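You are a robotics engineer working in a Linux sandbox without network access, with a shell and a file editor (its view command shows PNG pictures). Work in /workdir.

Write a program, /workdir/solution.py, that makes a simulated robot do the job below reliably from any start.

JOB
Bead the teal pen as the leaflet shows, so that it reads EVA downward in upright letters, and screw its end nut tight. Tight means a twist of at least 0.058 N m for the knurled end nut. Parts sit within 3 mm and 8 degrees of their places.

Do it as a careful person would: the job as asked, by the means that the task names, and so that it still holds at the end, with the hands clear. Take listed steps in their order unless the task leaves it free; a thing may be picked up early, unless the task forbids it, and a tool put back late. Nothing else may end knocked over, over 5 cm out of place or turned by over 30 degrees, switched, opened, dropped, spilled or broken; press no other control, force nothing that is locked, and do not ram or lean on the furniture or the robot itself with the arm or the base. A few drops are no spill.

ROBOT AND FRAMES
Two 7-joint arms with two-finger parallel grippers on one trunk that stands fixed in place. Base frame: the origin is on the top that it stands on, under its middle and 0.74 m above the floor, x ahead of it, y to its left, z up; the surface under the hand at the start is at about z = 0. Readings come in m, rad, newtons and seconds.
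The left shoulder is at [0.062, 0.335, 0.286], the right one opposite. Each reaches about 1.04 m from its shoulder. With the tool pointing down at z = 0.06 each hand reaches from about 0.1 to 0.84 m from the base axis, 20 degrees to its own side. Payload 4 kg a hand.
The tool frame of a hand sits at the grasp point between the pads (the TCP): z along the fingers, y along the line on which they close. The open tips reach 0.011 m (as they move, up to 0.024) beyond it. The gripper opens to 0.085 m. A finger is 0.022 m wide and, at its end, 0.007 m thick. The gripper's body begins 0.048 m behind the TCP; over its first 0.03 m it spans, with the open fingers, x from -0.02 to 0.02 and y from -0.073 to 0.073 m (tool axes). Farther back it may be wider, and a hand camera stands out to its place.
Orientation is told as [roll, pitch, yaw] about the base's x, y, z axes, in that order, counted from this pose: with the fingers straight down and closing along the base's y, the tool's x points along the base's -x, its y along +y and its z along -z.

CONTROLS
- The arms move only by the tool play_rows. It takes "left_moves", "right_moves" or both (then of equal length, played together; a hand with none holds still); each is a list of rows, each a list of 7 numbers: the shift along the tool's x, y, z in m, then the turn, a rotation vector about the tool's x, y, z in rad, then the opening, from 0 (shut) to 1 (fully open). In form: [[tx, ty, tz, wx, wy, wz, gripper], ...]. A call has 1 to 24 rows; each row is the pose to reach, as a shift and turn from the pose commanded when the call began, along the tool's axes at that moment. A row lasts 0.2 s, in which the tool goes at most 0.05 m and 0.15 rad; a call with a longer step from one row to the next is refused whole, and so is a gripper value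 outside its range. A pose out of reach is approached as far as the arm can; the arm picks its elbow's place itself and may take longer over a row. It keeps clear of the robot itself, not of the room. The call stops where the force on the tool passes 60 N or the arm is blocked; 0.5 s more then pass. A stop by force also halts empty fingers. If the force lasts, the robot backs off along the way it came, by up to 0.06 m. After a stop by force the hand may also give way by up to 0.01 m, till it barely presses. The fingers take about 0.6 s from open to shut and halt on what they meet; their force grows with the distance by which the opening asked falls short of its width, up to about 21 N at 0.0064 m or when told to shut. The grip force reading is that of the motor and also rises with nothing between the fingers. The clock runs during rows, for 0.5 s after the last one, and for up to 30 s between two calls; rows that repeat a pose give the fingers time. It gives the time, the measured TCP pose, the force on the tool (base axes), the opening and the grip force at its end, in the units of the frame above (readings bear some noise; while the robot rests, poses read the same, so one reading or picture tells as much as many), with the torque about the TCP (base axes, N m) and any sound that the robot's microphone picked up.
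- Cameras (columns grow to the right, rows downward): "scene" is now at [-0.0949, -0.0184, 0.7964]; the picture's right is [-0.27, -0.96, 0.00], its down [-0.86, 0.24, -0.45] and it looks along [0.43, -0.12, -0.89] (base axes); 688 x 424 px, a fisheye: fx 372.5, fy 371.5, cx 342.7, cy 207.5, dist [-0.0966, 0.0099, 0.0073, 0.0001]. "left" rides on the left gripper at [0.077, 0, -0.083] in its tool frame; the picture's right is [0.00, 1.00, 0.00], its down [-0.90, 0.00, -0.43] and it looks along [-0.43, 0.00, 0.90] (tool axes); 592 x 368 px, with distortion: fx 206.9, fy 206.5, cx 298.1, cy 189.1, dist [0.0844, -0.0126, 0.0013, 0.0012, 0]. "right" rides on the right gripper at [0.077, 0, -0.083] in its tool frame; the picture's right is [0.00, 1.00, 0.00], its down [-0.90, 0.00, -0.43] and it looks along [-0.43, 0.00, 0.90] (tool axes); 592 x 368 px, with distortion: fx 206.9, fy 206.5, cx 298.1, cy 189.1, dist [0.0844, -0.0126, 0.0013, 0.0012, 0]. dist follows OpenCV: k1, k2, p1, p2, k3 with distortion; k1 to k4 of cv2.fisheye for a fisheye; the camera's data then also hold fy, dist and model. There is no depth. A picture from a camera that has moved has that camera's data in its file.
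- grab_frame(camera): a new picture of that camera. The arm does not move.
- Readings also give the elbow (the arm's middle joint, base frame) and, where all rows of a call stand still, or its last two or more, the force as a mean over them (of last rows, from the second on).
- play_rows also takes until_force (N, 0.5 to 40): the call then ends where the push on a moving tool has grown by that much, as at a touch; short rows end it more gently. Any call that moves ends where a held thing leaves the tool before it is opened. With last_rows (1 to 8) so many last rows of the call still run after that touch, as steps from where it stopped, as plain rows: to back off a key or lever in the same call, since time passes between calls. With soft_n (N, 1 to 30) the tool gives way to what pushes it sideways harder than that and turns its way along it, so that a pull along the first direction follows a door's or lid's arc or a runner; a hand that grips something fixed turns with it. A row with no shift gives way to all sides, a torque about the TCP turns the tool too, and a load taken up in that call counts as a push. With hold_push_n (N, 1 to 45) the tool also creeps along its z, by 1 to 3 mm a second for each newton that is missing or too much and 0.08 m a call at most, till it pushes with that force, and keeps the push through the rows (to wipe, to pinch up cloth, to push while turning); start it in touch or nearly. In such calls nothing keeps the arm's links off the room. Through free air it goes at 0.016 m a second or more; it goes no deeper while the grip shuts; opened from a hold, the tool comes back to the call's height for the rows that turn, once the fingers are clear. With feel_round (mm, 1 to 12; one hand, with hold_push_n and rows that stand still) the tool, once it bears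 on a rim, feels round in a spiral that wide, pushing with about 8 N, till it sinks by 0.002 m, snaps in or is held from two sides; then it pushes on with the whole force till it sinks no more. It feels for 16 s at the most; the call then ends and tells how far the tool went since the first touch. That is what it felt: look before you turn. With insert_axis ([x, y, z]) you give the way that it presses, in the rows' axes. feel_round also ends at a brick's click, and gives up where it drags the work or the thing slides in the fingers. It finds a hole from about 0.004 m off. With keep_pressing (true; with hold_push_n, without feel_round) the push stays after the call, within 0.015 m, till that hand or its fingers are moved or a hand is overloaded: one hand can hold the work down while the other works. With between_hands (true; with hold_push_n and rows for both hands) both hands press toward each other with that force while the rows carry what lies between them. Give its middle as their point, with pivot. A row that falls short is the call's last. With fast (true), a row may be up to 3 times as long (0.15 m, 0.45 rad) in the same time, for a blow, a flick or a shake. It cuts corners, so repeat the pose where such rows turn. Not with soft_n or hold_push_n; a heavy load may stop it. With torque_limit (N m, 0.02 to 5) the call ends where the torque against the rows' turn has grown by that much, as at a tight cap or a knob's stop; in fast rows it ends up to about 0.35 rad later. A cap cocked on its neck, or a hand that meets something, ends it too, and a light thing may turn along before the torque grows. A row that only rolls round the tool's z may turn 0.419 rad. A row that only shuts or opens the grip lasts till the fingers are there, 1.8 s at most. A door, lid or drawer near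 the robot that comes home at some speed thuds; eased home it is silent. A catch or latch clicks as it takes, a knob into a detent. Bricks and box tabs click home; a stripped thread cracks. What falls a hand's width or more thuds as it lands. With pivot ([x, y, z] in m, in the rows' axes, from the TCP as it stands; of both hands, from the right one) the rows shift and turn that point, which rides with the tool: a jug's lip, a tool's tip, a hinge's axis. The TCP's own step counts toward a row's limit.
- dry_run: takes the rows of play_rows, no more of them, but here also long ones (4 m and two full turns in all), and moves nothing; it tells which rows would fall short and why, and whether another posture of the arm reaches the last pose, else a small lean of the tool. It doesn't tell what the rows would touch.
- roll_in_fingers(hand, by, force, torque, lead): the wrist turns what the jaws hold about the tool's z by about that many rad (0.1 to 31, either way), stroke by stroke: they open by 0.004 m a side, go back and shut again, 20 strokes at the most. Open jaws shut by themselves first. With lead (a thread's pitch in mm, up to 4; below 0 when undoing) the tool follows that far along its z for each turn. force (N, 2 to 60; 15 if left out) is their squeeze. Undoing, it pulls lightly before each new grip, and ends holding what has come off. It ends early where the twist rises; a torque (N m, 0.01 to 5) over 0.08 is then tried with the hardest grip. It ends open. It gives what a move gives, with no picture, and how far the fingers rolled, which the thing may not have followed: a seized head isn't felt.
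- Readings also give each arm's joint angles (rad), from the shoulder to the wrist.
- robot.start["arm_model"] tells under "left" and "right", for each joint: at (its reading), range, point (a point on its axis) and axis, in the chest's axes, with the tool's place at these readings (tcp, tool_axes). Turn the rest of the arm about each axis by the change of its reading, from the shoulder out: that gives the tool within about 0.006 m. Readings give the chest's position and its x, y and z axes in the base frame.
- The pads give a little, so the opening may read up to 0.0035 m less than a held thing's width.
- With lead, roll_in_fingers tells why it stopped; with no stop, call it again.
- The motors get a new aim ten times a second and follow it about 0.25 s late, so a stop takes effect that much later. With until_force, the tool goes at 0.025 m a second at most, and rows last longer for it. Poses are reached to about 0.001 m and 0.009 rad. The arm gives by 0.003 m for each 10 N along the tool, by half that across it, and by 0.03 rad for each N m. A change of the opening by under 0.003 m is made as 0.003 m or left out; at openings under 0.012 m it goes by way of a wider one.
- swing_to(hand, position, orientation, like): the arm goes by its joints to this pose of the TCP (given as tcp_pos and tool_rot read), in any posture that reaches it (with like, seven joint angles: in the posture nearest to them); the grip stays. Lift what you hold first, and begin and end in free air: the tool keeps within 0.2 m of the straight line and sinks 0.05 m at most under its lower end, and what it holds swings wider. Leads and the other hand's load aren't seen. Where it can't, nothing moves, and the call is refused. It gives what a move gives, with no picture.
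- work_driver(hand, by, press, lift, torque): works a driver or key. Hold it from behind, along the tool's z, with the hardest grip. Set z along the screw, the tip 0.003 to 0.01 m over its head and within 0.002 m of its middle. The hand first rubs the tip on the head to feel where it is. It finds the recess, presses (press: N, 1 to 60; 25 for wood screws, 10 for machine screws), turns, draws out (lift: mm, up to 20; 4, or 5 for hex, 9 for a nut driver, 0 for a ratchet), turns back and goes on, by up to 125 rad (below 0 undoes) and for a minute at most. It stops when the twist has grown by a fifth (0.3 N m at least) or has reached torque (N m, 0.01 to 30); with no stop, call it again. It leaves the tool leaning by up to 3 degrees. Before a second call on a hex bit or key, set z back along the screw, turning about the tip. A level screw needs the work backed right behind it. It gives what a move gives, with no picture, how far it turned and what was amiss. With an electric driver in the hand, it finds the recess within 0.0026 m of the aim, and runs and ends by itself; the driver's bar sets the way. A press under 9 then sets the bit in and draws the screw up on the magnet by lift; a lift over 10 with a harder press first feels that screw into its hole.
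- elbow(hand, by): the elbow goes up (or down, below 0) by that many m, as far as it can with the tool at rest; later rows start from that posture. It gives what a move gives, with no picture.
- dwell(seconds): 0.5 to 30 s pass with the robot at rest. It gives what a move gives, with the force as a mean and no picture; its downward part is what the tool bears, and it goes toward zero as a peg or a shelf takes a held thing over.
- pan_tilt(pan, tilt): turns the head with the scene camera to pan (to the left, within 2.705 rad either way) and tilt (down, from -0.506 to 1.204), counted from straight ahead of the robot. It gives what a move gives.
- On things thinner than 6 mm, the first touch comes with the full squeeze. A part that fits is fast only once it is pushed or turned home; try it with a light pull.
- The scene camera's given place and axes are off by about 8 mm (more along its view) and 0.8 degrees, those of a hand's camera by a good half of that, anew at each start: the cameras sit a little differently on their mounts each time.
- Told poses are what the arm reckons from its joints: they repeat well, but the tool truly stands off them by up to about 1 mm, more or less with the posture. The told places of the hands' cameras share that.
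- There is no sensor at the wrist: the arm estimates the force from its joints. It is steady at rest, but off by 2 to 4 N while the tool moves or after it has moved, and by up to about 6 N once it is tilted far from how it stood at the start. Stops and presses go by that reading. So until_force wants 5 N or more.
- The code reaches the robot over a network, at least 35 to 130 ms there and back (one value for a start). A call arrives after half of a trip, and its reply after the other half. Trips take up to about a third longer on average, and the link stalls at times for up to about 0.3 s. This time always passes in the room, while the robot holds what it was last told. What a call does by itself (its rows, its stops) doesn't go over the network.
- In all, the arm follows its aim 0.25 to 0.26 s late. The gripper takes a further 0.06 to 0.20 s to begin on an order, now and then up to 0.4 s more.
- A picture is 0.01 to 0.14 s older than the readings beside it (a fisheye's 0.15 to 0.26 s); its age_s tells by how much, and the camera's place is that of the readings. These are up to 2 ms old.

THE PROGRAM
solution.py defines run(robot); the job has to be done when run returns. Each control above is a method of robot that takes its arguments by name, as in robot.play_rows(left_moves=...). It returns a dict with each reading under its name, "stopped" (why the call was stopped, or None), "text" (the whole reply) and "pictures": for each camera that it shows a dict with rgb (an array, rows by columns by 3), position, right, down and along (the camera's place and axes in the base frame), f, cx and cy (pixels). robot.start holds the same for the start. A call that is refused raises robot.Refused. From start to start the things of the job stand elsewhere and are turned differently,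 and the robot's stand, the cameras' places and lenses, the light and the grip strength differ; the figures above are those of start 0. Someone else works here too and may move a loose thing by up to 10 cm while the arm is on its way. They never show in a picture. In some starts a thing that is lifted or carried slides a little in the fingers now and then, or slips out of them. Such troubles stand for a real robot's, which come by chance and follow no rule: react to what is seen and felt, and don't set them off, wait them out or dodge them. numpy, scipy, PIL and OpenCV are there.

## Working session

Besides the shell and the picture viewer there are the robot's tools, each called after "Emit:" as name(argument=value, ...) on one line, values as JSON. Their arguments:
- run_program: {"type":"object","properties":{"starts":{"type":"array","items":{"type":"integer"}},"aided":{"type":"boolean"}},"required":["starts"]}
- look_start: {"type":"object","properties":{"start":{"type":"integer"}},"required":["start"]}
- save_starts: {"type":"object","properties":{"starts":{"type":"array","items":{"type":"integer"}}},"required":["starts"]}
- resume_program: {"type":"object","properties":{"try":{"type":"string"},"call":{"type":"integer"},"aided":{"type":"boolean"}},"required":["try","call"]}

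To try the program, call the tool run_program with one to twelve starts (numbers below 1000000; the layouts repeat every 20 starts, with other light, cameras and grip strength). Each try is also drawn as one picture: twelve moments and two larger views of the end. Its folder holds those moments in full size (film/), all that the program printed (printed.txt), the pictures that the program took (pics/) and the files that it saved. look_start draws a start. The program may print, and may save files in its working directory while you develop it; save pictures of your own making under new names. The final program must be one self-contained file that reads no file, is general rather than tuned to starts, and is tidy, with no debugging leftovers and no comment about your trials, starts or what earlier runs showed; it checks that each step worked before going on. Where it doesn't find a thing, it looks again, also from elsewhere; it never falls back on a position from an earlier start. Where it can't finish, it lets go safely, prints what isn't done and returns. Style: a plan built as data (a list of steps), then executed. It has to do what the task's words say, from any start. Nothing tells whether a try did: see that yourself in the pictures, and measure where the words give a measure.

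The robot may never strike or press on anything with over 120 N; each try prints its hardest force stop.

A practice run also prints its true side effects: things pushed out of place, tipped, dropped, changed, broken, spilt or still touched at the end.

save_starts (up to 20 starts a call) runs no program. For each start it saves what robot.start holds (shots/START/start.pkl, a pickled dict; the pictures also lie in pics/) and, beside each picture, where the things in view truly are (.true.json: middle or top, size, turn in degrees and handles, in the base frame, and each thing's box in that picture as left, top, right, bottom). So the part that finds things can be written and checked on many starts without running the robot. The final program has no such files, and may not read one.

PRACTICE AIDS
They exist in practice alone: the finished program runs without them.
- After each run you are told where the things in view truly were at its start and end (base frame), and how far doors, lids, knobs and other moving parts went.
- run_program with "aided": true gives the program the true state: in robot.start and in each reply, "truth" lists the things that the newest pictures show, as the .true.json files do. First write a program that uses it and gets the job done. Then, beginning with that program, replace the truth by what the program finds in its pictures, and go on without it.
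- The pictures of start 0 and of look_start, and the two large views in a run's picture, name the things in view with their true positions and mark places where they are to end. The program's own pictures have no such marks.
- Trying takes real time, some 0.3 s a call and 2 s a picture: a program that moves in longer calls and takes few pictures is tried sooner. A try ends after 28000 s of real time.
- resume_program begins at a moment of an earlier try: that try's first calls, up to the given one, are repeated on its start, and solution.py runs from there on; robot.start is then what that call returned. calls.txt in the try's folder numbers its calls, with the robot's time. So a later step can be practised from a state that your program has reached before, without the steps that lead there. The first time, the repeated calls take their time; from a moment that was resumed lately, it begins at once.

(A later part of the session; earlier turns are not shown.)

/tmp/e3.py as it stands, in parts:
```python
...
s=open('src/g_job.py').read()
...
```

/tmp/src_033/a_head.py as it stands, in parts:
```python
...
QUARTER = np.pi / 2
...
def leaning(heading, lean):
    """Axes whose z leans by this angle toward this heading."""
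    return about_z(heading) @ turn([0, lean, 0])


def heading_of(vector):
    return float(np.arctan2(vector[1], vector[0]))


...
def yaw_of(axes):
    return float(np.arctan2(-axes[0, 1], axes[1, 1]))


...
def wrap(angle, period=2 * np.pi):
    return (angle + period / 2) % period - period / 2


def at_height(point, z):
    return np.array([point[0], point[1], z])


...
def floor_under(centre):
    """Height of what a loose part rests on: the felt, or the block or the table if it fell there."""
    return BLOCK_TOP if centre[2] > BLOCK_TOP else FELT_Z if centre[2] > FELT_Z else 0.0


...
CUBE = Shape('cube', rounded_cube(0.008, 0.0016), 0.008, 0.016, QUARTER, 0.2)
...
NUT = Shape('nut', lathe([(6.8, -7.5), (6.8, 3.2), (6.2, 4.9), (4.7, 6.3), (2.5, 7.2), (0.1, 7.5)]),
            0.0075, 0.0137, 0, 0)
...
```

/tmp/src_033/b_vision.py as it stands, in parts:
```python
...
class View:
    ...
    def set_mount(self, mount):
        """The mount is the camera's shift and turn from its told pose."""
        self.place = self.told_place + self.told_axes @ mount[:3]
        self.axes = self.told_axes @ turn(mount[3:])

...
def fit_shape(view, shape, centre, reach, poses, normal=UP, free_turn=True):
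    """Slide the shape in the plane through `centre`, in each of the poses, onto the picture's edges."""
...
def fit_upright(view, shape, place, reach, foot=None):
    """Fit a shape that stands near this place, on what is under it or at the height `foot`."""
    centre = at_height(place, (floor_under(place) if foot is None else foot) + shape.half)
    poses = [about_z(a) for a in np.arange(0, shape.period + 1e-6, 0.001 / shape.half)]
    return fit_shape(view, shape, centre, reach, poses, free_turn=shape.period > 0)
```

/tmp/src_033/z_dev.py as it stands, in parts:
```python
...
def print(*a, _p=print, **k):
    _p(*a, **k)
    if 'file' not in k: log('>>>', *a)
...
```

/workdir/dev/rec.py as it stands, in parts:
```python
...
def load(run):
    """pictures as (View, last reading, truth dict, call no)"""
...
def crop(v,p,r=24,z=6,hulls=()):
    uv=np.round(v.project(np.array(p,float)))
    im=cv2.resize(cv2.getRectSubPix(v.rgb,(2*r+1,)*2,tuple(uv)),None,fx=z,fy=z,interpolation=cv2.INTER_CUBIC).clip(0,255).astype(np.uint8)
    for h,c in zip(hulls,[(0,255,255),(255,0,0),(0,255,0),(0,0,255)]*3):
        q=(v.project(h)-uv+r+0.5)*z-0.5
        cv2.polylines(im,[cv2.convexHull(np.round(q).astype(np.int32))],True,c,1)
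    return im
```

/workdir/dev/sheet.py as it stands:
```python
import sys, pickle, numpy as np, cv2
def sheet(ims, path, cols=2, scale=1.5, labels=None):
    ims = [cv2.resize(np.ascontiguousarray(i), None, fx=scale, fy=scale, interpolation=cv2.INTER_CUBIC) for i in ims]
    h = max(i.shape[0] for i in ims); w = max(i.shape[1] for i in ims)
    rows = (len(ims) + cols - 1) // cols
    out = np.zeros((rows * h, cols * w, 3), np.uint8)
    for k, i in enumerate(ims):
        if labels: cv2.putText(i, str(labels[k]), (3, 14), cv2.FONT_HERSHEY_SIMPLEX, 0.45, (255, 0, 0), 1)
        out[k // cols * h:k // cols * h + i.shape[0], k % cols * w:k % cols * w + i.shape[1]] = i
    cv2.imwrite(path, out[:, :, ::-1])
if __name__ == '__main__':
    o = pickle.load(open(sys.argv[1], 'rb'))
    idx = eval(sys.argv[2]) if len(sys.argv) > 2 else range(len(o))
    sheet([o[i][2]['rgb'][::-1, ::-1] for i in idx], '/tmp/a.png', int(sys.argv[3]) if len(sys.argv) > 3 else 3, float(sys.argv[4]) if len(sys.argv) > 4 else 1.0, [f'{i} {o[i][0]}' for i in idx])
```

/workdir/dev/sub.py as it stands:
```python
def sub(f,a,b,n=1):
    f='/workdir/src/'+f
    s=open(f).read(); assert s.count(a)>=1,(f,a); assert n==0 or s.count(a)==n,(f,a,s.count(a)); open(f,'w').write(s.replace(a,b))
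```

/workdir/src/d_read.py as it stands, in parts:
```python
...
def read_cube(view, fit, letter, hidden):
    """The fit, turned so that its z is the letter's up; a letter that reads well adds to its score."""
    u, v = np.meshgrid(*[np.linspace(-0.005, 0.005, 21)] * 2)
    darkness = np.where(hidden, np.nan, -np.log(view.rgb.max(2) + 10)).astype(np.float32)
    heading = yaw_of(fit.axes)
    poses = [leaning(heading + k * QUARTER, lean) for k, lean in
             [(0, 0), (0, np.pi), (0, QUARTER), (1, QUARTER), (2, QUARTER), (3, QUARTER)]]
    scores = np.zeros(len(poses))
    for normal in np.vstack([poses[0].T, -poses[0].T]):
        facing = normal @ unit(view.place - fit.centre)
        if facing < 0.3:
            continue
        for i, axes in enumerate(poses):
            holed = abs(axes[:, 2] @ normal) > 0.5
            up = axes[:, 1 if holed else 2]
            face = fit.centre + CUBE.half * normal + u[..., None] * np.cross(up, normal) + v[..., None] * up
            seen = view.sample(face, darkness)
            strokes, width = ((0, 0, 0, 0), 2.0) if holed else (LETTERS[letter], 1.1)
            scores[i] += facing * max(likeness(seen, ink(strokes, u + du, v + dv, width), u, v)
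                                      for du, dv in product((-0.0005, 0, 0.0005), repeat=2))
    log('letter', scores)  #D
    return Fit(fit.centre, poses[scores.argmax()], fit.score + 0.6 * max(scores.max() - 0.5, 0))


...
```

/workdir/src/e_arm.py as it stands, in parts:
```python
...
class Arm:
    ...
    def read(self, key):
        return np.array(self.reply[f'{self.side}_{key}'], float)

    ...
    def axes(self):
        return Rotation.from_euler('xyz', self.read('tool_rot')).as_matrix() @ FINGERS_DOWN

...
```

```bash
cd /workdir; grep -v "held \|hover\|block 1\|block 2" runs/035_start146/log.txt | cut -c1-170 | head -80
```

```text
c3 p0 t167 stock wh2 gr0 bl0 pu1 en0 5
c6 p0 t171 grasp white E cube [-0.58 0.00 0.00 0.03 1.00 0.00] [0.4058 0.0331 0.02]
c7 p1 t171 letter [1.14 1.24 0.46 0.61 0.40 0.61]
c7 p1 t171 close 2.716 misfit 0.0805 moved [-0.75 -1.19] [62.20 180.00]
c9 p1 t173 dry [0.41 0.04 0.04 -2.06 -0.56] short: row 5, 6 (row 5: joint 6 at its end (1 is at the shoulder); short by 0.005 m and 0.14 rad; another posture of the arm r
c13 p1 t177 grasp white E cube [-0.49 -0.56 0.00 0.03 0.00 1.31] [0.4051 0.0319 0.02]
c14 p2 t177 letter [1.00 1.20 0.24 0.33 0.33 0.31]
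c14 p2 t177 close 1.989 misfit 3.598 moved [0.4868 0.2993] [57.97 180.00]
c17 p3 t180 letter [1.02 1.21 0.18 0.53 0.18 0.57]
c17 p3 t180 close 1.946 misfit 17.04 moved [1.52 -0.98] [64.25 180.00]
c17 p3 t180 at [-1.85 -0.29 1.36]
c18 p3 t182 shut 0.016 [0.50 0.20 -1.10]
c25 p3 t192 set down [0.2954 0.0697 0.042] [-0.78 0.75 0.00 0.03 0.00 1.31]
c33 p4 t203 stock wh8 gr0 bl0 pu0 en1 5
c36 p4 t207 grasp white E cube [-0.78 0.00 0.00 0.03 0.00 0.00] [0.2865 0.0795 0.02]
c37 p5 t207 letter [0.57 0.60 0.22 1.24 0.36 1.04]
c37 p5 t207 close 2.363 misfit 3.54 moved [0.97 -1.91] [133.65 90.00]
c40 p6 t210 letter [0.56 0.56 0.25 1.27 0.39 1.07]
c40 p6 t210 close 2.224 misfit 6.001 moved [-0.6646 0.2575] [134.40 90.00]
c40 p6 t210 at [0.97 -0.32 0.20]
c41 p6 t212 shut 0.016 [0.2 0.4 0.6]
c46 p7 t218 stock wh7 gr0 bl0 pu0 en0 5
c49 p7 t223 grasp white E cube [-0.79 0.00 0.00 0.03 1.00 0.00] [0.2767 0.0864 0.02]
c50 p8 t223 letter [0.48 0.50 0.25 1.22 0.36 0.94]
c50 p8 t223 close 2.225 misfit 4.265 moved [1.40 -2.90] [134.50 90.00]
c54 p8 t229 grasp white E cube [-2.37 0.00 0.00 0.03 0.00 0.00] [0.2781 0.0835 0.02]
c55 p9 t229 letter [0.36 0.35 0.30 1.24 0.35 0.98]
c55 p9 t229 close 2.41 misfit 4.683 moved [-1.45 -0.01] [135.40 90.00]
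c58 p10 t232 letter [0.30 0.26 0.34 1.25 0.41 0.99]
c58 p10 t232 close 2.655 misfit 2.561 moved [0.4088 0.0413] [135.49 90.00]
c58 p10 t232 at [0.81 0.13 0.00]
c59 p10 t234 shut 0.0164 [0.00 -0.80 3.00]
c63 p10 t242 set down [0.3742 0.1395 0.038] [-2.62 0.00 0.00 0.03 0.00 0.00]
c69 p11 t253 stock wh7 gr0 bl0 pu0 en0 5
c73 p11 t260 grasp white E cube [-1.04 -0.56 0.00 0.03 0.00 1.31] [0.3763 0.1411 0.02]
c74 p12 t260 letter [0.62 0.68 0.38 1.16 0.54 1.04]
c74 p12 t260 close 1.598 misfit 6.02 moved [-1.36 -0.31] [117.78 90.00]
c74 p12 t260 >>> thread the E: the white E cube is no longer where it was seen
c79 p13 t267 stock wh6 gr0 bl0 pu0 en0 5
c82 p13 t274 grasp white E cube [-2.56 0.00 0.00 0.03 1.00 0.00] [0.3755 0.1406 0.02]
c83 p14 t274 letter [0.37 0.34 0.27 1.27 0.32 1.00]
c83 p14 t274 close 2.509 misfit 1.353 moved [-0.82 -1.14] [120.37 90.00]
c88 p14 t283 grasp white E cube [-1.04 -0.56 0.00 0.03 0.00 1.31] [0.3747 0.1395 0.02]
c89 p15 t283 letter [0.58 0.66 0.31 1.11 0.49 0.99]
c89 p15 t283 close 1.599 misfit 6.02 moved [0.4265 0.684] [116.84 90.00]
c89 p15 t283 >>> thread the E: the white E cube is no longer where it was seen
c94 p16 t290 stock wh6 gr0 bl0 pu1 en0 5
c98 p16 t301 grasp white E cube [-4.22 0.00 0.00 0.03 1.00 0.00] [0.3754 0.1402 0.02]
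c99 p17 t301 letter [0.47 0.57 0.26 1.17 0.31 0.96]
c99 p17 t301 close 2.168 misfit 3.234 moved [-1.26 0.41] [123.68 90.00]
c105 p17 t313 grasp white E cube [-0.98 -0.56 0.00 0.03 0.00 1.31] [0.3742 0.1406 0.02]
c106 p18 t313 letter [0.67 0.71 0.50 1.07 0.46 0.95]
c106 p18 t313 close 1.639 misfit 6.139 moved [3.40 -3.45] [117.33 90.00]
c109 p19 t316 letter [0.54 0.65 0.30 1.09 0.39 1.02]
c109 p19 t316 close 1.618 misfit 6.167 moved [-1.67 0.90] [108.91 90.00]
c109 p19 t316 at [1.15 -1.32 -1.22]
c110 p19 t318 shut 0.016 [-0.20 1.10 0.30]
c117 p19 t330 set down [0.3258 0.1592 0.0386] [-0.78 0.75 0.00 0.03 0.00 1.31]
c125 p20 t340 stock wh7 gr0 bl0 pu0 en0 5
c128 p20 t345 grasp white E cube [-0.85 0.00 0.00 0.03 1.00 0.00] [0.3123 0.1725 0.02]
c129 p21 t345 letter [1.24 1.12 0.37 0.66 0.35 0.65]
c129 p21 t345 close 2.55 misfit 2.205 moved [0.3212 -0.5176] [47.07 0.00]
c132 p22 t348 letter [1.30 1.11 0.27 0.58 0.28 0.60]
c132 p22 t348 close 2.569 misfit 5.082 moved [0.3857 -0.5663] [46.48 0.00]
c132 p22 t348 at [-0.4657 -0.3963 -0.5009]
c133 p22 t350 shut 0.016 [-0.70 0.20 1.20]
c138 p24 t358 rod 1.697 [-2.80 0.20]
c142 p25 t363 sunk 10.6 False [-1.20 -0.70 -0.50]
c143 p25 t365 seat -0.3964 False [1.30 -0.90 3.70]
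c149 p27 t370 on pen wh [1.85 1.76] [-1.84 0.99 1.39] 1.884 [-4.09 2.51]
c149 p27 t370 >>> Done
c149 p27 t370 real 316.5
```

```bash
cd /workdir; cat > /tmp/a28.py <<'EOF'
exec(open('/workdir/dev/rec.py').read())
P,rec=load('035_start146')
ims=[]
for p in (2,3,4,11,12,15,18,19):
    v,last,T,c=P[p]; v.set_mount(np.array([-0.58,-0.21,6.93,1.71,8.86,5.82])/1e3); t=np.array(T['white']['centre']); f=fit_upright(v,CUBE,t,0.006)
    print(p,f.score,(f.centre-t)*1000,np.degrees(yaw_of(f.axes)),T['white']['yaw'])
    ims.append(crop(v,t,30,4,[f.centre+CUBE.points@f.axes.T]))
sheet(ims,'/tmp/s.png',4,1,['']*len(ims))
EOF
python3 /tmp/a28.py
```

```text
2 1.568033031350111 [0.55 0.25 0.  ] 57.954400072326386 152.0
3 1.522511926968544 [ 2.1  -0.76 -0.  ] 64.20505675589868 152.0
4 1.567530126437465 [-1.49 -0.11  0.  ] 41.35928950117328 -135.0
11 1.3821925270578959 [-0.05  0.51  0.  ] 35.47268250837482 -150.0
12 1.2023256591898155 [-1.05  0.81  0.  ] 27.66807308965725 -150.0
15 1.2292659423639014 [-0.95  0.52  0.  ] 29.957079681800842 -150.0
18 1.2977582457165662 [ 1.56 -2.86  0.  ] 27.369026607340377 -150.0
19 1.2799311802916824 [ 0.28 -2.8   0.  ] 18.49845831013792 -150.0
```

View /tmp/s.png

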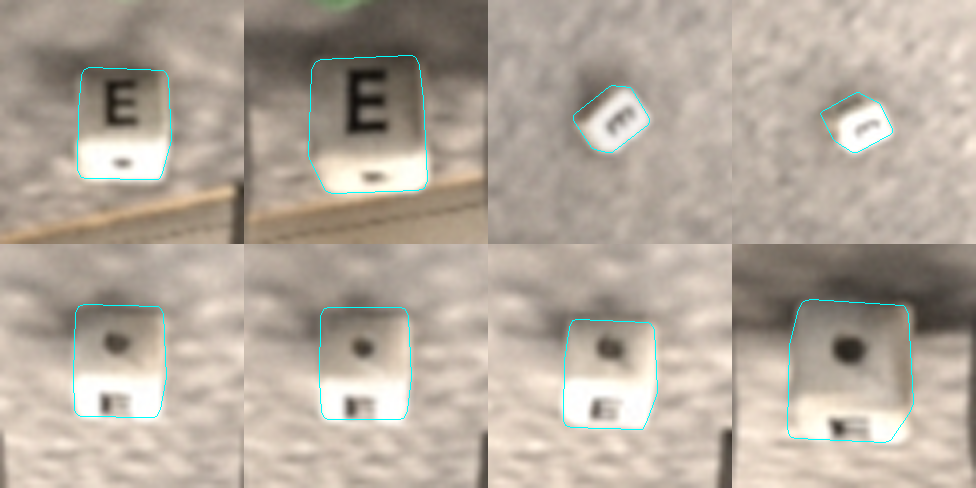

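```bash
cd /workdir; cat > /tmp/e4.py <<'EOF'
exec(open('/workdir/dev/sub.py').read())
sub('d_read.py', "fit.score + 0.6 * max(scores.max() - 0.5, 0))", "fit.score + max(scores.max() - 0.5, 0))")
EOF
python3 /tmp/e4.py; python3 build.py; rm -rf /tmp/src_036; cp -r src /tmp/src_036
```

```text
1602 lines
```

Emit:
run_program(starts=[150,151,152,153,154,155,156,157,158,159,160,166], aided=true)

```text
start 150: the program ran to its end; ended at 454 s after 206 calls; force stops 0; side effects: none; picture: runs/036_start150/film.png
truly, at the start (base frame, m): yellow letter cube middle [0.405, -0.14, 0.02], turned 170.0 degrees; pink letter cube middle [0.414, 0.047, 0.02], turned -52.0 degrees; white letter cube middle [0.286, -0.193, 0.02], turned -16.0 degrees; purple focal bead middle [0.233, 0.082, 0.021], turned -36.0 degrees; knurled end nut middle [0.234, 0.231, 0.02], turned -14.0 degrees; leaflet middle [0.579, 0.028, 0.133], turned -91.0 degrees; green letter cube middle [0.355, 0.16, 0.02], turned -82.0 degrees; teal pen middle [0.315, 0.03, 0.094], turned -90.0 degrees; blue letter cube middle [0.365, -0.18, 0.02], turned -104.0 degrees; grey project board middle [0.315, 0.03, 0.027], turned -90.0 degrees
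truly, at the end (base frame, m): yellow letter cube middle [0.314, 0.029, 0.108], turned 178.0 degrees; pink letter cube middle [0.314, 0.028, 0.124], turned -2.0 degrees; white letter cube middle [0.314, 0.028, 0.14], turned -1.0 degrees; purple focal bead middle [0.314, 0.028, 0.157], turned -10.0 degrees; knurled end nut middle [0.314, 0.028, 0.173], turned 10.0 degrees; teal pen middle [0.314, 0.029, 0.094], turned -92.0 degrees; blue letter cube middle [0.365, -0.18, 0.02], turned -104.0 degrees; leaflet middle [0.579, 0.028, 0.133], turned -91.0 degrees; grey project board middle [0.315, 0.03, 0.027], turned -90.0 degrees; green letter cube middle [0.355, 0.16, 0.02], turned -82.0 degrees; second window handle middle [0.728, 0.507, 0.637], turned to 0.0 degrees (shut 0.0, open 90.0)
truly, parts that move: second window handle turns from 0 (shut) to 90 (open) degrees: 0 at the start, 0 to 0 on the way, 0 at the end
Done.

start 151: the program ran to its end; ended at 449 s after 206 calls; force stops 0; side effects: none; picture: runs/036_start151/film.png
truly, at the start (base frame, m): yellow letter cube middle [0.456, -0.037, 0.02], turned 106.0 degrees; pink letter cube middle [0.338, -0.071, 0.02], turned -157.0 degrees; white letter cube middle [0.46, 0.087, 0.02], turned 51.0 degrees; purple focal bead middle [0.306, 0.092, 0.021], turned 70.0 degrees; knurled end nut middle [0.243, -0.142, 0.02], turned -128.0 degrees; blue letter cube middle [0.415, -0.18, 0.02], turned -104.0 degrees; teal pen middle [0.365, 0.03, 0.094], turned -90.0 degrees; green letter cube middle [0.405, 0.16, 0.02], turned -82.0 degrees; leaflet middle [0.626, 0.042, 0.133], turned -91.0 degrees; grey project board middle [0.365, 0.03, 0.027], turned -90.0 degrees
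truly, at the end (base frame, m): yellow letter cube middle [0.364, 0.029, 0.108], turned -177.0 degrees; pink letter cube middle [0.364, 0.028, 0.124], turned -87.0 degrees; white letter cube middle [0.364, 0.028, 0.14], turned 93.0 degrees; purple focal bead middle [0.364, 0.028, 0.157], turned 104.0 degrees; knurled end nut middle [0.365, 0.027, 0.173], turned -110.0 degrees; teal pen middle [0.365, 0.029, 0.094], turned -89.0 degrees; blue letter cube middle [0.415, -0.18, 0.02], turned -104.0 degrees; grey project board middle [0.365, 0.03, 0.027], turned -90.0 degrees; leaflet middle [0.626, 0.042, 0.133], turned -91.0 degrees; green letter cube middle [0.405, 0.16, 0.02], turned -82.0 degrees
Done.

start 152: the program ran to its end; ended at 503 s after 238 calls; force stops 0; side effects: none; picture: runs/036_start152/film.png
truly, at the start (base frame, m): yellow letter cube middle [0.429, 0.058, 0.02], turned 84.0 degrees; pink letter cube middle [0.396, 0.128, 0.02], turned 68.0 degrees; white letter cube middle [0.364, 0.086, 0.02], turned -13.0 degrees; purple focal bead middle [0.266, 0.107, 0.021], turned 84.0 degrees; knurled end nut middle [0.293, -0.253, 0.02], turned 86.0 degrees; blue letter cube middle [0.415, -0.18, 0.02], turned -104.0 degrees; teal pen middle [0.365, 0.03, 0.094], turned -90.0 degrees; green letter cube middle [0.405, 0.16, 0.02], turned -82.0 degrees; leaflet middle [0.629, 0.049, 0.133], turned -92.0 degrees; grey project board middle [0.365, 0.03, 0.027], turned -90.0 degrees
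truly, at the end (base frame, m): yellow letter cube middle [0.363, 0.028, 0.108], turned -87.0 degrees; pink letter cube middle [0.363, 0.028, 0.124], turned -178.0 degrees; white letter cube middle [0.363, 0.027, 0.14], turned 4.0 degrees; purple focal bead middle [0.363, 0.027, 0.157], turned 114.0 degrees; knurled end nut middle [0.363, 0.027, 0.173], turned 99.0 degrees; teal pen middle [0.364, 0.029, 0.094], turned -87.0 degrees; blue letter cube middle [0.415, -0.18, 0.02], turned -104.0 degrees; grey project board middle [0.365, 0.03, 0.027], turned -90.0 degrees; leaflet middle [0.629, 0.049, 0.133], turned -92.0 degrees; green letter cube middle [0.405, 0.16, 0.02], turned -82.0 degrees
Done.

start 153: the program ran to its end; ended at 539 s after 256 calls; force stops 0; side effects: none; picture: runs/036_start153/film.png
truly, at the start (base frame, m): yellow letter cube middle [0.445, -0.176, 0.02], turned 149.0 degrees; pink letter cube middle [0.345, -0.115, 0.02], turned 26.0 degrees; white letter cube middle [0.345, -0.004, 0.02], turned 98.0 degrees; purple focal bead middle [0.295, 0.079, 0.021], turned 139.0 degrees; knurled end nut middle [0.281, 0.132, 0.02], turned -70.0 degrees; blue letter cube middle [0.415, -0.28, 0.02], turned -104.0 degrees; leaflet middle [0.628, -0.122, 0.133], turned -91.0 degrees; teal pen middle [0.365, -0.07, 0.094], turned -90.0 degrees; green letter cube middle [0.405, 0.06, 0.02], turned -82.0 degrees; grey project board middle [0.365, -0.07, 0.027], turned -90.0 degrees
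truly, at the end (base frame, m): yellow letter cube middle [0.365, -0.071, 0.108], turned -180.0 degrees; pink letter cube middle [0.365, -0.071, 0.124], turned 90.0 degrees; white letter cube middle [0.365, -0.071, 0.14], turned 178.0 degrees; purple focal bead middle [0.365, -0.071, 0.157], turned 157.0 degrees; knurled end nut middle [0.365, -0.071, 0.173], turned -47.0 degrees; teal pen middle [0.365, -0.071, 0.094], turned -89.0 degrees; grey project board middle [0.365, -0.07, 0.027], turned -90.0 degrees; green letter cube middle [0.405, 0.06, 0.02], turned -82.0 degrees; leaflet middle [0.628, -0.122, 0.133], turned -91.0 degrees; blue letter cube middle [0.415, -0.28, 0.02], turned -104.0 degrees
thread the focal bead: the purple bead is no longer where it was seen
Done.

start 154: the program ran to its end; ended at 541 s after 256 calls; force stops 0; side effects: none; picture: runs/036_start154/film.png
truly, at the start (base frame, m): yellow letter cube middle [0.384, -0.08, 0.02], turned -114.0 degrees; pink letter cube middle [0.349, 0.135, 0.02], turned -152.0 degrees; white letter cube middle [0.419, 0.052, 0.02], turned 3.0 degrees; purple focal bead middle [0.242, -0.159, 0.021], turned -18.0 degrees; knurled end nut middle [0.302, -0.083, 0.02], turned -117.0 degrees; blue letter cube middle [0.415, -0.23, 0.02], turned -104.0 degrees; teal pen middle [0.365, -0.02, 0.094], turned -90.0 degrees; green letter cube middle [0.405, 0.11, 0.02], turned -82.0 degrees; leaflet middle [0.623, -0.02, 0.133], turned -90.0 degrees; grey project board middle [0.365, -0.02, 0.027], turned -90.0 degrees
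truly, at the end (base frame, m): yellow letter cube middle [0.365, -0.022, 0.108], turned -88.0 degrees; pink letter cube middle [0.365, -0.023, 0.124], turned -89.0 degrees; white letter cube middle [0.365, -0.023, 0.14], turned 1.0 degrees; purple focal bead middle [0.365, -0.024, 0.157], turned 14.0 degrees; knurled end nut middle [0.365, -0.024, 0.173], turned -108.0 degrees; teal pen middle [0.365, -0.021, 0.094], turned -87.0 degrees; grey project board middle [0.365, -0.02, 0.027], turned -90.0 degrees; blue letter cube middle [0.415, -0.23, 0.02], turned -104.0 degrees; leaflet middle [0.623, -0.02, 0.133], turned -90.0 degrees; green letter cube middle [0.405, 0.11, 0.02], turned -82.0 degrees
thread the E: the white E cube is no longer where it was seen
Done.

start 155: the program ran to its end; ended at 545 s after 288 calls; force stops 0; side effects: none; picture: runs/036_start155/film.png
truly, at the start (base frame, m): yellow letter cube middle [0.358, 0.137, 0.02], turned 150.0 degrees; pink letter cube middle [0.343, -0.001, 0.02], turned -128.0 degrees; white letter cube middle [0.438, 0.155, 0.02], turned 48.0 degrees; purple focal bead middle [0.295, 0.218, 0.021], turned -79.0 degrees; knurled end nut middle [0.288, -0.145, 0.02], turned -140.0 degrees; teal pen middle [0.365, 0.08, 0.094], turned -90.0 degrees; blue letter cube middle [0.415, -0.13, 0.02], turned -104.0 degrees; grey project board middle [0.365, 0.08, 0.027], turned -90.0 degrees; leaflet middle [0.627, 0.077, 0.133], turned -89.0 degrees; green letter cube middle [0.405, 0.21, 0.02], turned -82.0 degrees
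truly, at the end (base frame, m): yellow letter cube middle [0.363, 0.081, 0.108], turned -179.0 degrees; pink letter cube middle [0.363, 0.082, 0.124], turned -90.0 degrees; white letter cube middle [0.362, 0.082, 0.14], turned 89.0 degrees; purple focal bead middle [0.362, 0.082, 0.157], turned -50.0 degrees; knurled end nut middle [0.361, 0.082, 0.173], turned 32.0 degrees; teal pen middle [0.363, 0.081, 0.094], turned -89.0 degrees; blue letter cube middle [0.415, -0.13, 0.02], turned -104.0 degrees; grey project board middle [0.365, 0.08, 0.027], turned -90.0 degrees; leaflet middle [0.627, 0.077, 0.133], turned -89.0 degrees
thread the A: the yellow A cube is no longer where it was seen
inspect the pen: the nut does not sit on the focal bead
Done.

start 156: the program ran to its end; ended at 568 s after 279 calls; force stops 0; side effects: none; picture: runs/036_start156/film.png
truly, at the start (base frame, m): yellow letter cube middle [0.394, 0.123, 0.02], turned -136.0 degrees; pink letter cube middle [0.391, 0.157, 0.02], turned 159.0 degrees; white letter cube middle [0.358, -0.058, 0.02], turned 175.0 degrees; purple focal bead middle [0.179, -0.089, 0.021], turned -86.0 degrees; knurled end nut middle [0.189, -0.125, 0.02], turned 117.0 degrees; teal pen middle [0.315, -0.02, 0.094], turned -90.0 degrees; green letter cube middle [0.355, 0.11, 0.02], turned -82.0 degrees; blue letter cube middle [0.365, -0.23, 0.02], turned -104.0 degrees; leaflet middle [0.582, -0.033, 0.133], turned -90.0 degrees; grey project board middle [0.315, -0.02, 0.027], turned -90.0 degrees
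truly, at the end (base frame, m): yellow letter cube middle [0.316, -0.022, 0.108], turned -90.0 degrees; pink letter cube middle [0.316, -0.022, 0.124], turned 179.0 degrees; white letter cube middle [0.316, -0.022, 0.14], turned 179.0 degrees; purple focal bead middle [0.316, -0.023, 0.157], turned -41.0 degrees; knurled end nut middle [0.316, -0.023, 0.173], turned 127.0 degrees; teal pen middle [0.316, -0.021, 0.094], turned -94.0 degrees; leaflet middle [0.582, -0.033, 0.133], turned -90.0 degrees; blue letter cube middle [0.365, -0.23, 0.02], turned -104.0 degrees; grey project board middle [0.315, -0.02, 0.027], turned -90.0 degrees; green letter cube middle [0.355, 0.11, 0.02], turned -82.0 degrees
thread the E: the white E cube is no longer where it was seen
inspect the pen: the nut does not sit on the focal bead
Done.

start 157: the program ran to its end; ended at 434 s after 186 calls; force stops 0; side effects: none; picture: runs/036_start157/film.png
truly, at the start (base frame, m): yellow letter cube middle [0.473, 0.041, 0.02], turned 27.0 degrees; pink letter cube middle [0.36, 0.295, 0.02], turned -151.0 degrees; white letter cube middle [0.465, 0.118, 0.02], turned -93.0 degrees; purple focal bead middle [0.314, 0.121, 0.021], turned -117.0 degrees; knurled end nut middle [0.265, -0.081, 0.02], turned 124.0 degrees; teal pen middle [0.365, 0.08, 0.094], turned -90.0 degrees; blue letter cube middle [0.415, -0.13, 0.02], turned -104.0 degrees; green letter cube middle [0.405, 0.21, 0.02], turned -82.0 degrees; grey project board middle [0.365, 0.08, 0.027], turned -90.0 degrees; leaflet middle [0.623, 0.08, 0.133], turned -90.0 degrees
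truly, at the end (base frame, m): yellow letter cube middle [0.365, 0.078, 0.108], turned 91.0 degrees; pink letter cube middle [0.365, 0.077, 0.124], turned -89.0 degrees; white letter cube middle [0.365, 0.077, 0.14], turned -89.0 degrees; purple focal bead middle [0.365, 0.076, 0.157], turned -111.0 degrees; knurled end nut middle [0.365, 0.075, 0.173], turned 140.0 degrees; teal pen middle [0.365, 0.078, 0.094], turned -94.0 degrees; blue letter cube middle [0.415, -0.13, 0.02], turned -104.0 degrees; grey project board middle [0.365, 0.08, 0.027], turned -90.0 degrees; leaflet middle [0.623, 0.08, 0.133], turned -90.0 degrees
Done.

start 158: the program ran to its end; ended at 571 s after 279 calls; force stops 0; side effects: none; picture: runs/036_start158/film.png
truly, at the start (base frame, m): yellow letter cube middle [0.359, -0.229, 0.02], turned 160.0 degrees; pink letter cube middle [0.374, 0.064, 0.02], turned 121.0 degrees; white letter cube middle [0.397, -0.237, 0.02], turned 71.0 degrees; purple focal bead middle [0.232, -0.251, 0.021], turned -74.0 degrees; knurled end nut middle [0.255, -0.072, 0.02], turned 161.0 degrees; leaflet middle [0.627, -0.081, 0.133], turned -90.0 degrees; teal pen middle [0.365, -0.12, 0.094], turned -90.0 degrees; blue letter cube middle [0.415, -0.33, 0.02], turned -104.0 degrees; green letter cube middle [0.405, 0.01, 0.02], turned -82.0 degrees; grey project board middle [0.365, -0.12, 0.027], turned -90.0 degrees
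truly, at the end (base frame, m): yellow letter cube middle [0.364, -0.121, 0.108], turned 180.0 degrees; pink letter cube middle [0.364, -0.121, 0.124], turned 179.0 degrees; white letter cube middle [0.364, -0.121, 0.14], turned 179.0 degrees; purple focal bead middle [0.364, -0.122, 0.157], turned -39.0 degrees; knurled end nut middle [0.365, -0.122, 0.173], turned 178.0 degrees; teal pen middle [0.365, -0.121, 0.094], turned -89.0 degrees; grey project board middle [0.365, -0.12, 0.027], turned -90.0 degrees; green letter cube middle [0.405, 0.01, 0.02], turned -82.0 degrees; leaflet middle [0.627, -0.081, 0.133], turned -90.0 degrees; blue letter cube middle [0.415, -0.33, 0.02], turned -104.0 degrees
thread the E: the right arm was stopped: the held thing left the tool
thread the E: the right arm was stopped: the held thing left the tool
thread the focal bead: the right arm was stopped: the held thing left the tool
Done.

start 159: the program ran to its end; ended at 432 s after 190 calls; force stops 0; side effects: none; picture: runs/036_start159/film.png
truly, at the start (base frame, m): yellow letter cube middle [0.453, -0.127, 0.02], turned -120.0 degrees; pink letter cube middle [0.349, -0.043, 0.02], turned -127.0 degrees; white letter cube middle [0.456, 0.074, 0.02], turned -101.0 degrees; purple focal bead middle [0.279, 0.006, 0.021], turned 148.0 degrees; teal pen middle [0.365, 0.08, 0.094], turned -90.0 degrees; blue letter cube middle [0.415, -0.13, 0.02], turned -104.0 degrees; green letter cube middle [0.405, 0.21, 0.02], turned -82.0 degrees; leaflet middle [0.638, 0.064, 0.133], turned -90.0 degrees; grey project board middle [0.365, 0.08, 0.027], turned -90.0 degrees
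truly, at the end (base frame, m): yellow letter cube middle [0.364, 0.078, 0.108], turned -89.0 degrees; pink letter cube middle [0.364, 0.077, 0.124], turned -87.0 degrees; white letter cube middle [0.364, 0.077, 0.14], turned 3.0 degrees; purple focal bead middle [0.364, 0.076, 0.157], turned -178.0 degrees; knurled end nut middle [0.364, 0.076, 0.173], turned 139.0 degrees; teal pen middle [0.364, 0.078, 0.094], turned -91.0 degrees; blue letter cube middle [0.415, -0.13, 0.02], turned -104.0 degrees; grey project board middle [0.365, 0.08, 0.027], turned -90.0 degrees; leaflet middle [0.638, 0.064, 0.133], turned -90.0 degrees
Done.

start 160: the program ran to its end; ended at 514 s after 243 calls; force stops 0; side effects: none; picture: runs/036_start160/film.png
truly, at the start (base frame, m): yellow letter cube middle [0.416, -0.077, 0.02], turned -18.0 degrees; pink letter cube middle [0.4, -0.038, 0.02], turned -103.0 degrees; white letter cube middle [0.395, 0.018, 0.02], turned -103.0 degrees; purple focal bead middle [0.19, -0.165, 0.021], turned -72.0 degrees; knurled end nut middle [0.204, 0.049, 0.02], turned -2.0 degrees; leaflet middle [0.582, -0.064, 0.133], turned -91.0 degrees; blue letter cube middle [0.365, -0.28, 0.02], turned -104.0 degrees; teal pen middle [0.315, -0.07, 0.094], turned -90.0 degrees; green letter cube middle [0.355, 0.06, 0.02], turned -82.0 degrees; grey project board middle [0.315, -0.07, 0.027], turned -90.0 degrees
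truly, at the end (base frame, m): yellow letter cube middle [0.316, -0.069, 0.108], turned 89.0 degrees; pink letter cube middle [0.316, -0.068, 0.124], turned -1.0 degrees; white letter cube middle [0.316, -0.067, 0.14], turned -91.0 degrees; purple focal bead middle [0.316, -0.067, 0.157], turned -81.0 degrees; knurled end nut middle [0.316, -0.067, 0.173], turned 19.0 degrees; teal pen middle [0.316, -0.069, 0.094], turned -91.0 degrees; leaflet middle [0.582, -0.064, 0.133], turned -91.0 degrees; grey project board middle [0.315, -0.07, 0.027], turned -90.0 degrees; green letter cube middle [0.355, 0.06, 0.02], turned -82.0 degrees; blue letter cube middle [0.365, -0.28, 0.02], turned -104.0 degrees
Done.

start 166: the program ran to its end; ended at 485 s after 217 calls; force stops 0; side effects: none; picture: runs/036_start166/film.png
truly, at the start (base frame, m): yellow letter cube middle [0.391, -0.2, 0.02], turned 180.0 degrees; pink letter cube middle [0.382, 0.111, 0.02], turned 98.0 degrees; white letter cube middle [0.334, -0.113, 0.02], turned -5.0 degrees; purple focal bead middle [0.24, -0.143, 0.021], turned 156.0 degrees; knurled end nut middle [0.208, 0.082, 0.02], turned -25.0 degrees; teal pen middle [0.315, -0.07, 0.094], turned -90.0 degrees; green letter cube middle [0.355, 0.06, 0.02], turned -82.0 degrees; blue letter cube middle [0.365, -0.28, 0.02], turned -104.0 degrees; leaflet middle [0.573, -0.07, 0.133], turned -90.0 degrees; grey project board middle [0.315, -0.07, 0.027], turned -90.0 degrees
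truly, at the end (base frame, m): yellow letter cube middle [0.314, -0.072, 0.108], turned -178.0 degrees; pink letter cube middle [0.314, -0.072, 0.124], turned -179.0 degrees; white letter cube middle [0.314, -0.072, 0.14], turned -177.0 degrees; purple focal bead middle [0.314, -0.072, 0.157], turned -169.0 degrees; knurled end nut middle [0.315, -0.073, 0.173], turned 3.0 degrees; teal pen middle [0.315, -0.071, 0.094], turned -89.0 degrees; leaflet middle [0.573, -0.07, 0.133], turned -90.0 degrees; grey project board middle [0.315, -0.07, 0.027], turned -90.0 degrees; green letter cube middle [0.355, 0.06, 0.02], turned -82.0 degrees; blue letter cube middle [0.365, -0.28, 0.02], turned -104.0 degrees
Done.
```

```bash
cd /workdir; for s in 036_start155 036_start156 032_start135; do echo $s; grep "grasp end\|roll \|on pen en\|pull\|square" runs/$s/log.txt | cut -c1-150; done; grep -h "on pen" runs/03[236]_*/log.txt | python3 -c "
import sys,re,numpy as np
D={}
for l in sys.stdin:
    m=re.search(r'on pen (..) \[(.*?)\] \[(.*?)\] (\S+)',l); s=min(map(float,m[2].split())); c=list(map(float,m[3].split()))
    if s>1.5 and np.hypot(*c[:2])<6: D.setdefault(m[1],[]).append((s,c[2],float(m[4])))
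for k,v in D.items(): print(k,len(v),np.round(np.percentile(v,[0,5,50,95,100],axis=0).T,2).tolist())
"
```

```text
036_start155
c179 p48 t227 grasp end nut [-0.52 0.00 0.00 0.03 1.00 0.00] [0.2884 -0.1454 0.0195]
c190 p50 t241 grasp end nut [-3.64 -0.20 0.00 0.03 0.00 0.00] [0.29 -0.1442 0.0188]
c214 p53 t274 grasp end nut [-1.04 -0.56 -0.00 0.03 0.00 1.31] [0.3366 -0.07 0.0195]
c224 p55 t285 grasp end nut [-0.52 0.00 0.00 0.03 1.00 0.00] [0.337 -0.0696 0.0195]
c247 p61 t322 pull 0.9 [0.80 -0.10 -6.70] False
c251 p61 t362 roll [0.3643 0.0835 0.1955] None 7.994 -1.738
c253 p62 t405 roll [0.364 0.084 0.1952] None 7.994 -0.459
c256 p63 t440 roll [0.3652 0.0823 0.194] None 7.994 -2.026
c259 p64 t483 roll [0.3645 0.0828 0.1952] None 7.994 -0.773
c262 p65 t497 roll [0.3647 0.0828 0.1951] the twist at the wrist rose to the torque asked for 0.314 -1.152
c265 p66 t510 roll [0.3646 0.0829 0.1959] the twist at the wrist rose to the torque asked for 0.279 -1.475
c271 p67 t519 square 0.016 [-0.0001 0.0018 0.1161] [1.20 3.60 -2.70]
c274 p67 t524 square 0.0156 [-0 0.0019 0.1315] [0.90 3.30 -0.80]
c283 p69 t541 on pen en [2.31 2.28] [-4.57 0.61 2.27] 0.4529 [0 0]
c287 p71 t544 on pen en [2.33 2.28] [-4.12 0.68 1.07] 0.7038 [0 0]
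036_start156
c180 p46 t252 grasp end nut [-1.57 -0.40 0.00 0.03 0.00 0.00] [0.1892 -0.1253 0.0195]
c208 p50 t292 grasp end nut [-0.52 0.00 0.00 0.03 1.00 0.00] [0.2565 0.0995 0.0195]
c237 p58 t338 pull 2.3 [-0.10 1.50 -6.20] False
c242 p58 t378 roll [0.3165 -0.0221 0.1937] None 7.994 -1.967
c245 p59 t422 roll [0.316 -0.0225 0.1934] None 7.994 -0.618
c248 p60 t459 roll [0.3164 -0.0224 0.1941] None 7.994 -1.791
c251 p61 t496 roll [0.3164 -0.0222 0.1941] None 7.994 -3.061
c254 p62 t521 roll [0.3164 -0.0219 0.1957] the twist at the wrist rose to the torque asked for 0.663 -0.377
c256 p63 t533 roll [0.3164 -0.022 0.1957] the twist at the wrist rose to the torque asked for 0.279 -0.686
c262 p64 t542 square 0.0157 [-0.0003 0.0022 0.1165] [0.80 0.70 -2.30]
c265 p64 t547 square 0.0157 [-0.0004 0.002 0.1315] [1.20 -0.80 -1.60]
c274 p66 t564 on pen en [2.32 2.23] [-1.08 0.94 2.44] 0.792 [0 0]
c278 p68 t567 on pen en [2.32 2.26] [-0.82 0.79 1.94] 1.095 [0 0]
032_start135
c186 p47 t238 grasp end nut [-0.52 0.00 0.00 0.03 1.00 0.00] [0.2881 -0.146 0.0195]
c216 p55 t282 pull 1.1 [-1.20 1.60 -3.20] False
c220 p55 t323 roll [0.3653 0.077 0.1977] None 7.994 -1.728
c222 p56 t366 roll [0.3651 0.0776 0.1973] None 7.994 -0.476
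c224 p57 t399 roll [0.3657 0.0774 0.1978] None 7.994 -2.026
c226 p58 t442 roll [0.3656 0.0776 0.1975] None 7.994 -0.771
c228 p59 t455 roll [0.3662 0.0771 0.1971] the twist at the wrist rose to the torque asked for 0.314 -1.213
c230 p60 t467 roll [0.3659 0.0771 0.197] the twist at the wrist rose to the torque asked for 0.279 -1.532
c236 p61 t477 square 0.0156 [-0.0011 0.0021 0.1156] [2.30 -0.50 3.80]
c239 p61 t482 square 0.0156 [-0.0001 0.0017 0.1319] [2.80 1.30 1.10]
c248 p63 t498 on pen en [2.13 2.11] [2.23 -1.11 0.36] 0.9541 [0 0]
ye 35 [[2.17, 2.18, 2.38, 2.64, 2.65], [-3.1, -1.8, 0.14, 1.67, 2.39], [0.26, 0.57, 1.8, 3.2, 5.36]]
pi 35 [[1.9, 1.98, 2.26, 2.41, 2.43], [-3.32, -1.92, 0.13, 1.13, 2.19], [0.0, 0.01, 0.24, 0.91, 1.35]]
wh 34 [[1.8, 1.84, 2.09, 2.35, 2.4], [-1.73, -1.42, 0.36, 1.58, 2.59], [0.01, 0.02, 0.29, 0.97, 1.95]]
pu 34 [[1.95, 2.05, 2.32, 2.46, 2.5], [-2.29, -2.01, 0.09, 1.19, 1.8], [0.01, 0.09, 1.1, 3.42, 4.66]]
en 36 [[2.04, 2.06, 2.24, 2.36, 2.37], [-1.9, -0.6, 0.28, 2.02, 2.44], [0.01, 0.04, 0.79, 3.2, 4.1]]
```

```bash
cd /workdir; sed -n '/^c17[3-9]/,/^c226/p' runs/036_start155/log.txt | grep -v "block\|stock" | cut -c1-140 | head -40; cat > /tmp/a29.py <<'EOF'
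exec(open('/workdir/dev/rec.py').read())
P,rec=load('036_start155')
ims=[]
for p in range(48,58):
    v,last,T,c=P[p]; t=np.array(T['knurled']['centre'])
    ims.append(crop(v,t,24,4))
sheet(ims,'/tmp/s.png',5,1,[f"{p} {P[p][2]['knurled']['tilt']}" for p in range(48,58)])
EOF
python3 /tmp/a29.py
```

```text
c174 p48 t221 nut holes 0.1131 -0.07964
c174 p48 t221 nut 2.266 2.149
c174 p48 t221 close 2.266 misfit 7.976 moved [-0.89 -0.02] [-0 0]
c179 p48 t227 grasp end nut [-0.52 0.00 0.00 0.03 1.00 0.00] [0.2884 -0.1454 0.0195]
c180 p49 t227 nut holes 0.1907 -0.03236
c180 p49 t227 nut 2.266 1.99
c180 p49 t227 close 2.266 misfit 8.415 moved [-0.26 1.14] [-0 0]
c183 p50 t230 nut holes -0.02882 -0.06119
c183 p50 t230 nut 2.224 2.228
c183 p50 t230 close 2.228 misfit 14.02 moved [1.86 0.04] [-28.43 90.00]
c190 p50 t241 grasp end nut [-3.64 -0.20 0.00 0.03 0.00 0.00] [0.29 -0.1442 0.0188]
c191 p51 t241 nut holes 0.03458 -0.08293
c191 p51 t241 nut 2.124 2.104
c191 p51 t241 close 2.104 misfit 2.513 moved [-1.70 -0.80] [-25.69 90.00]
c194 p52 t244 nut holes -0.1425 0.02788
c194 p52 t244 nut 2.207 2.201
c194 p52 t244 close 2.201 misfit 18.86 moved [-0.3423 -0.4773] [-25.55 90.00]
c194 p52 t244 at [-0.4524 0.179 0.2865]
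c195 p52 t246 shut 0.0136 [-0.80 0.00 -1.60]
c202 p52 t258 set down [0.3332 -0.0649 0.0399] [-1.04 -0.20 0.00 0.03 0.00 0.00]
c214 p53 t274 grasp end nut [-1.04 -0.56 -0.00 0.03 0.00 1.31] [0.3366 -0.07 0.0195]
c215 p54 t274 nut holes -0.01872 0.01227
c215 p54 t274 nut 2.107 2.123
c215 p54 t274 close 2.123 misfit 4.324 moved [-1.75 3.23] [118.65 90.00]
c218 p55 t277 nut holes -0.07974 -0.0002866
c218 p55 t277 nut 2.164 2.029
c218 p55 t277 close 2.164 misfit 7.245 moved [2.13 -2.84] [-0 0]
c224 p55 t285 grasp end nut [-0.52 0.00 0.00 0.03 1.00 0.00] [0.337 -0.0696 0.0195]
c225 p56 t285 nut holes 0.1499 -0.04999
c225 p56 t285 nut 2.21 1.898
c225 p56 t285 close 2.21 misfit 6.159 moved [-0.56 0.94] [-0 0]
c228 p57 t287 nut holes -0.02721 -0.03736
c228 p57 t287 nut 2.236 1.812
c228 p57 t287 close 2.236 misfit 10.77 moved [0.5982 0.5235] [-0 0]
c228 p57 t287 at [-0.16 1.45 -0.30]
c229 p57 t289 shut 0.014 [-0.40 -1.00 -0.70]
c233 p57 t299 left [-0.59 1.26 -0.27 2.14 2.01 -1.11 0.11] [0.3881 0.5589 0.4158]
c235 p57 t304 left [0.0006 0.0024 0.0783] [-0.10 2.10 -1.40] [-0.33 0.11 -0.06] 0.0116
c240 p60 t307 rod 2.376 [0.80 1.88]
c240 p60 t307 held 2.29 [-0.00 1.31 -0.01] 0.014
```

View /tmp/s.png

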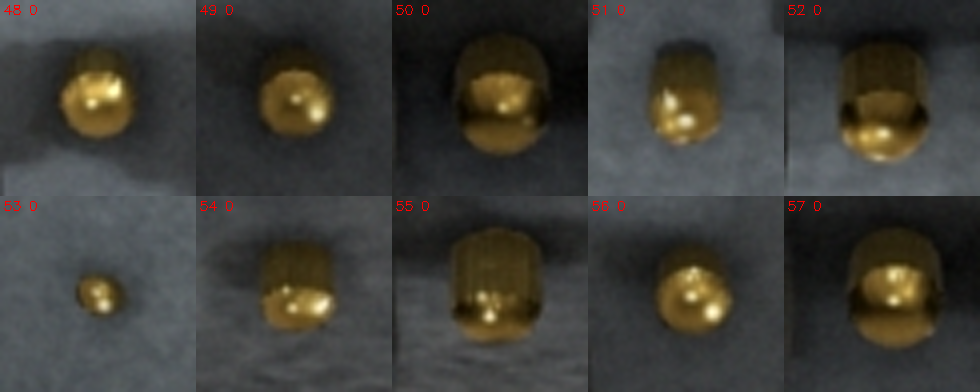

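```bash
cd /workdir; cat > /tmp/a30.py <<'EOF'
__name__='x'
exec(open('/tmp/a18.py').read())
R=[]
for r,p,v,t,a in data:
    if t['tilt']>120: continue
    c=np.array(t['centre']); fit=fit_upright(v,NUT,c,0.006); sl=heading_of(v.place-fit.centre)
    low=at_height(fit.centre,floor_under(fit.centre)+NUT.width/2)
    ly=fit_shape(v,NUT,low,0.004,[leaning(h,QUARTER) for h in np.radians(np.arange(0,360,10)) if abs(wrap(h-sl,np.pi))>0.6])
    R.append((t['tilt'],ly.score-fit.score,abs(wrap(a[0]-sl,np.pi)) if a is not None and a[1]>1 else np.nan))
R=np.array(R); np.save('/tmp/margin.npy',R)
print('upright',np.sort(R[R[:,0]<30,1])[-14:])
for lo,hi in((0.4,0.6),(0.6,0.8),(0.8,1.1),(1.1,1.6)):
    print('lying',lo,hi,np.sort(R[(R[:,0]>60)&(R[:,2]>lo)&(R[:,2]<=hi),1])[:16])
EOF
python3 /tmp/a30.py; grep -h " nut [0-9]" runs/03[236]_*/log.txt | awk '{print $6-$5}' | sort -g | tail -22 | tr '\n' ' '
```

```text
upright [-0.07 -0.07 -0.06 -0.06 -0.06 -0.06 -0.06 -0.06 -0.05 -0.04 -0.04 -0.03  0.33  0.51]
lying 0.4 0.6 [-0.01  0.01  0.02  0.13  0.13  0.15  0.32  0.4   0.42]
lying 0.6 0.8 [0.04 0.1  0.13 0.15 0.15 0.15 0.16 0.17 0.17 0.17 0.17 0.17 0.18 0.19 0.29 0.4 ]
lying 0.8 1.1 [0.08 0.09 0.12 0.13 0.15 0.18 0.24 0.27 0.33]
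lying 1.1 1.6 [-0.08 -0.05  0.05  0.08  0.08  0.12  0.13  0.15  0.16  0.19  0.19  0.2   0.2   0.2   0.22  0.22]
-0.091 -0.09 -0.084 -0.081 -0.078 -0.077 -0.072 -0.068 -0.067 -0.063 -0.062 -0.06 -0.057 -0.054 -0.053 -0.052 -0.043 -0.02 -0.006 0.004 0.016 0.322 
```

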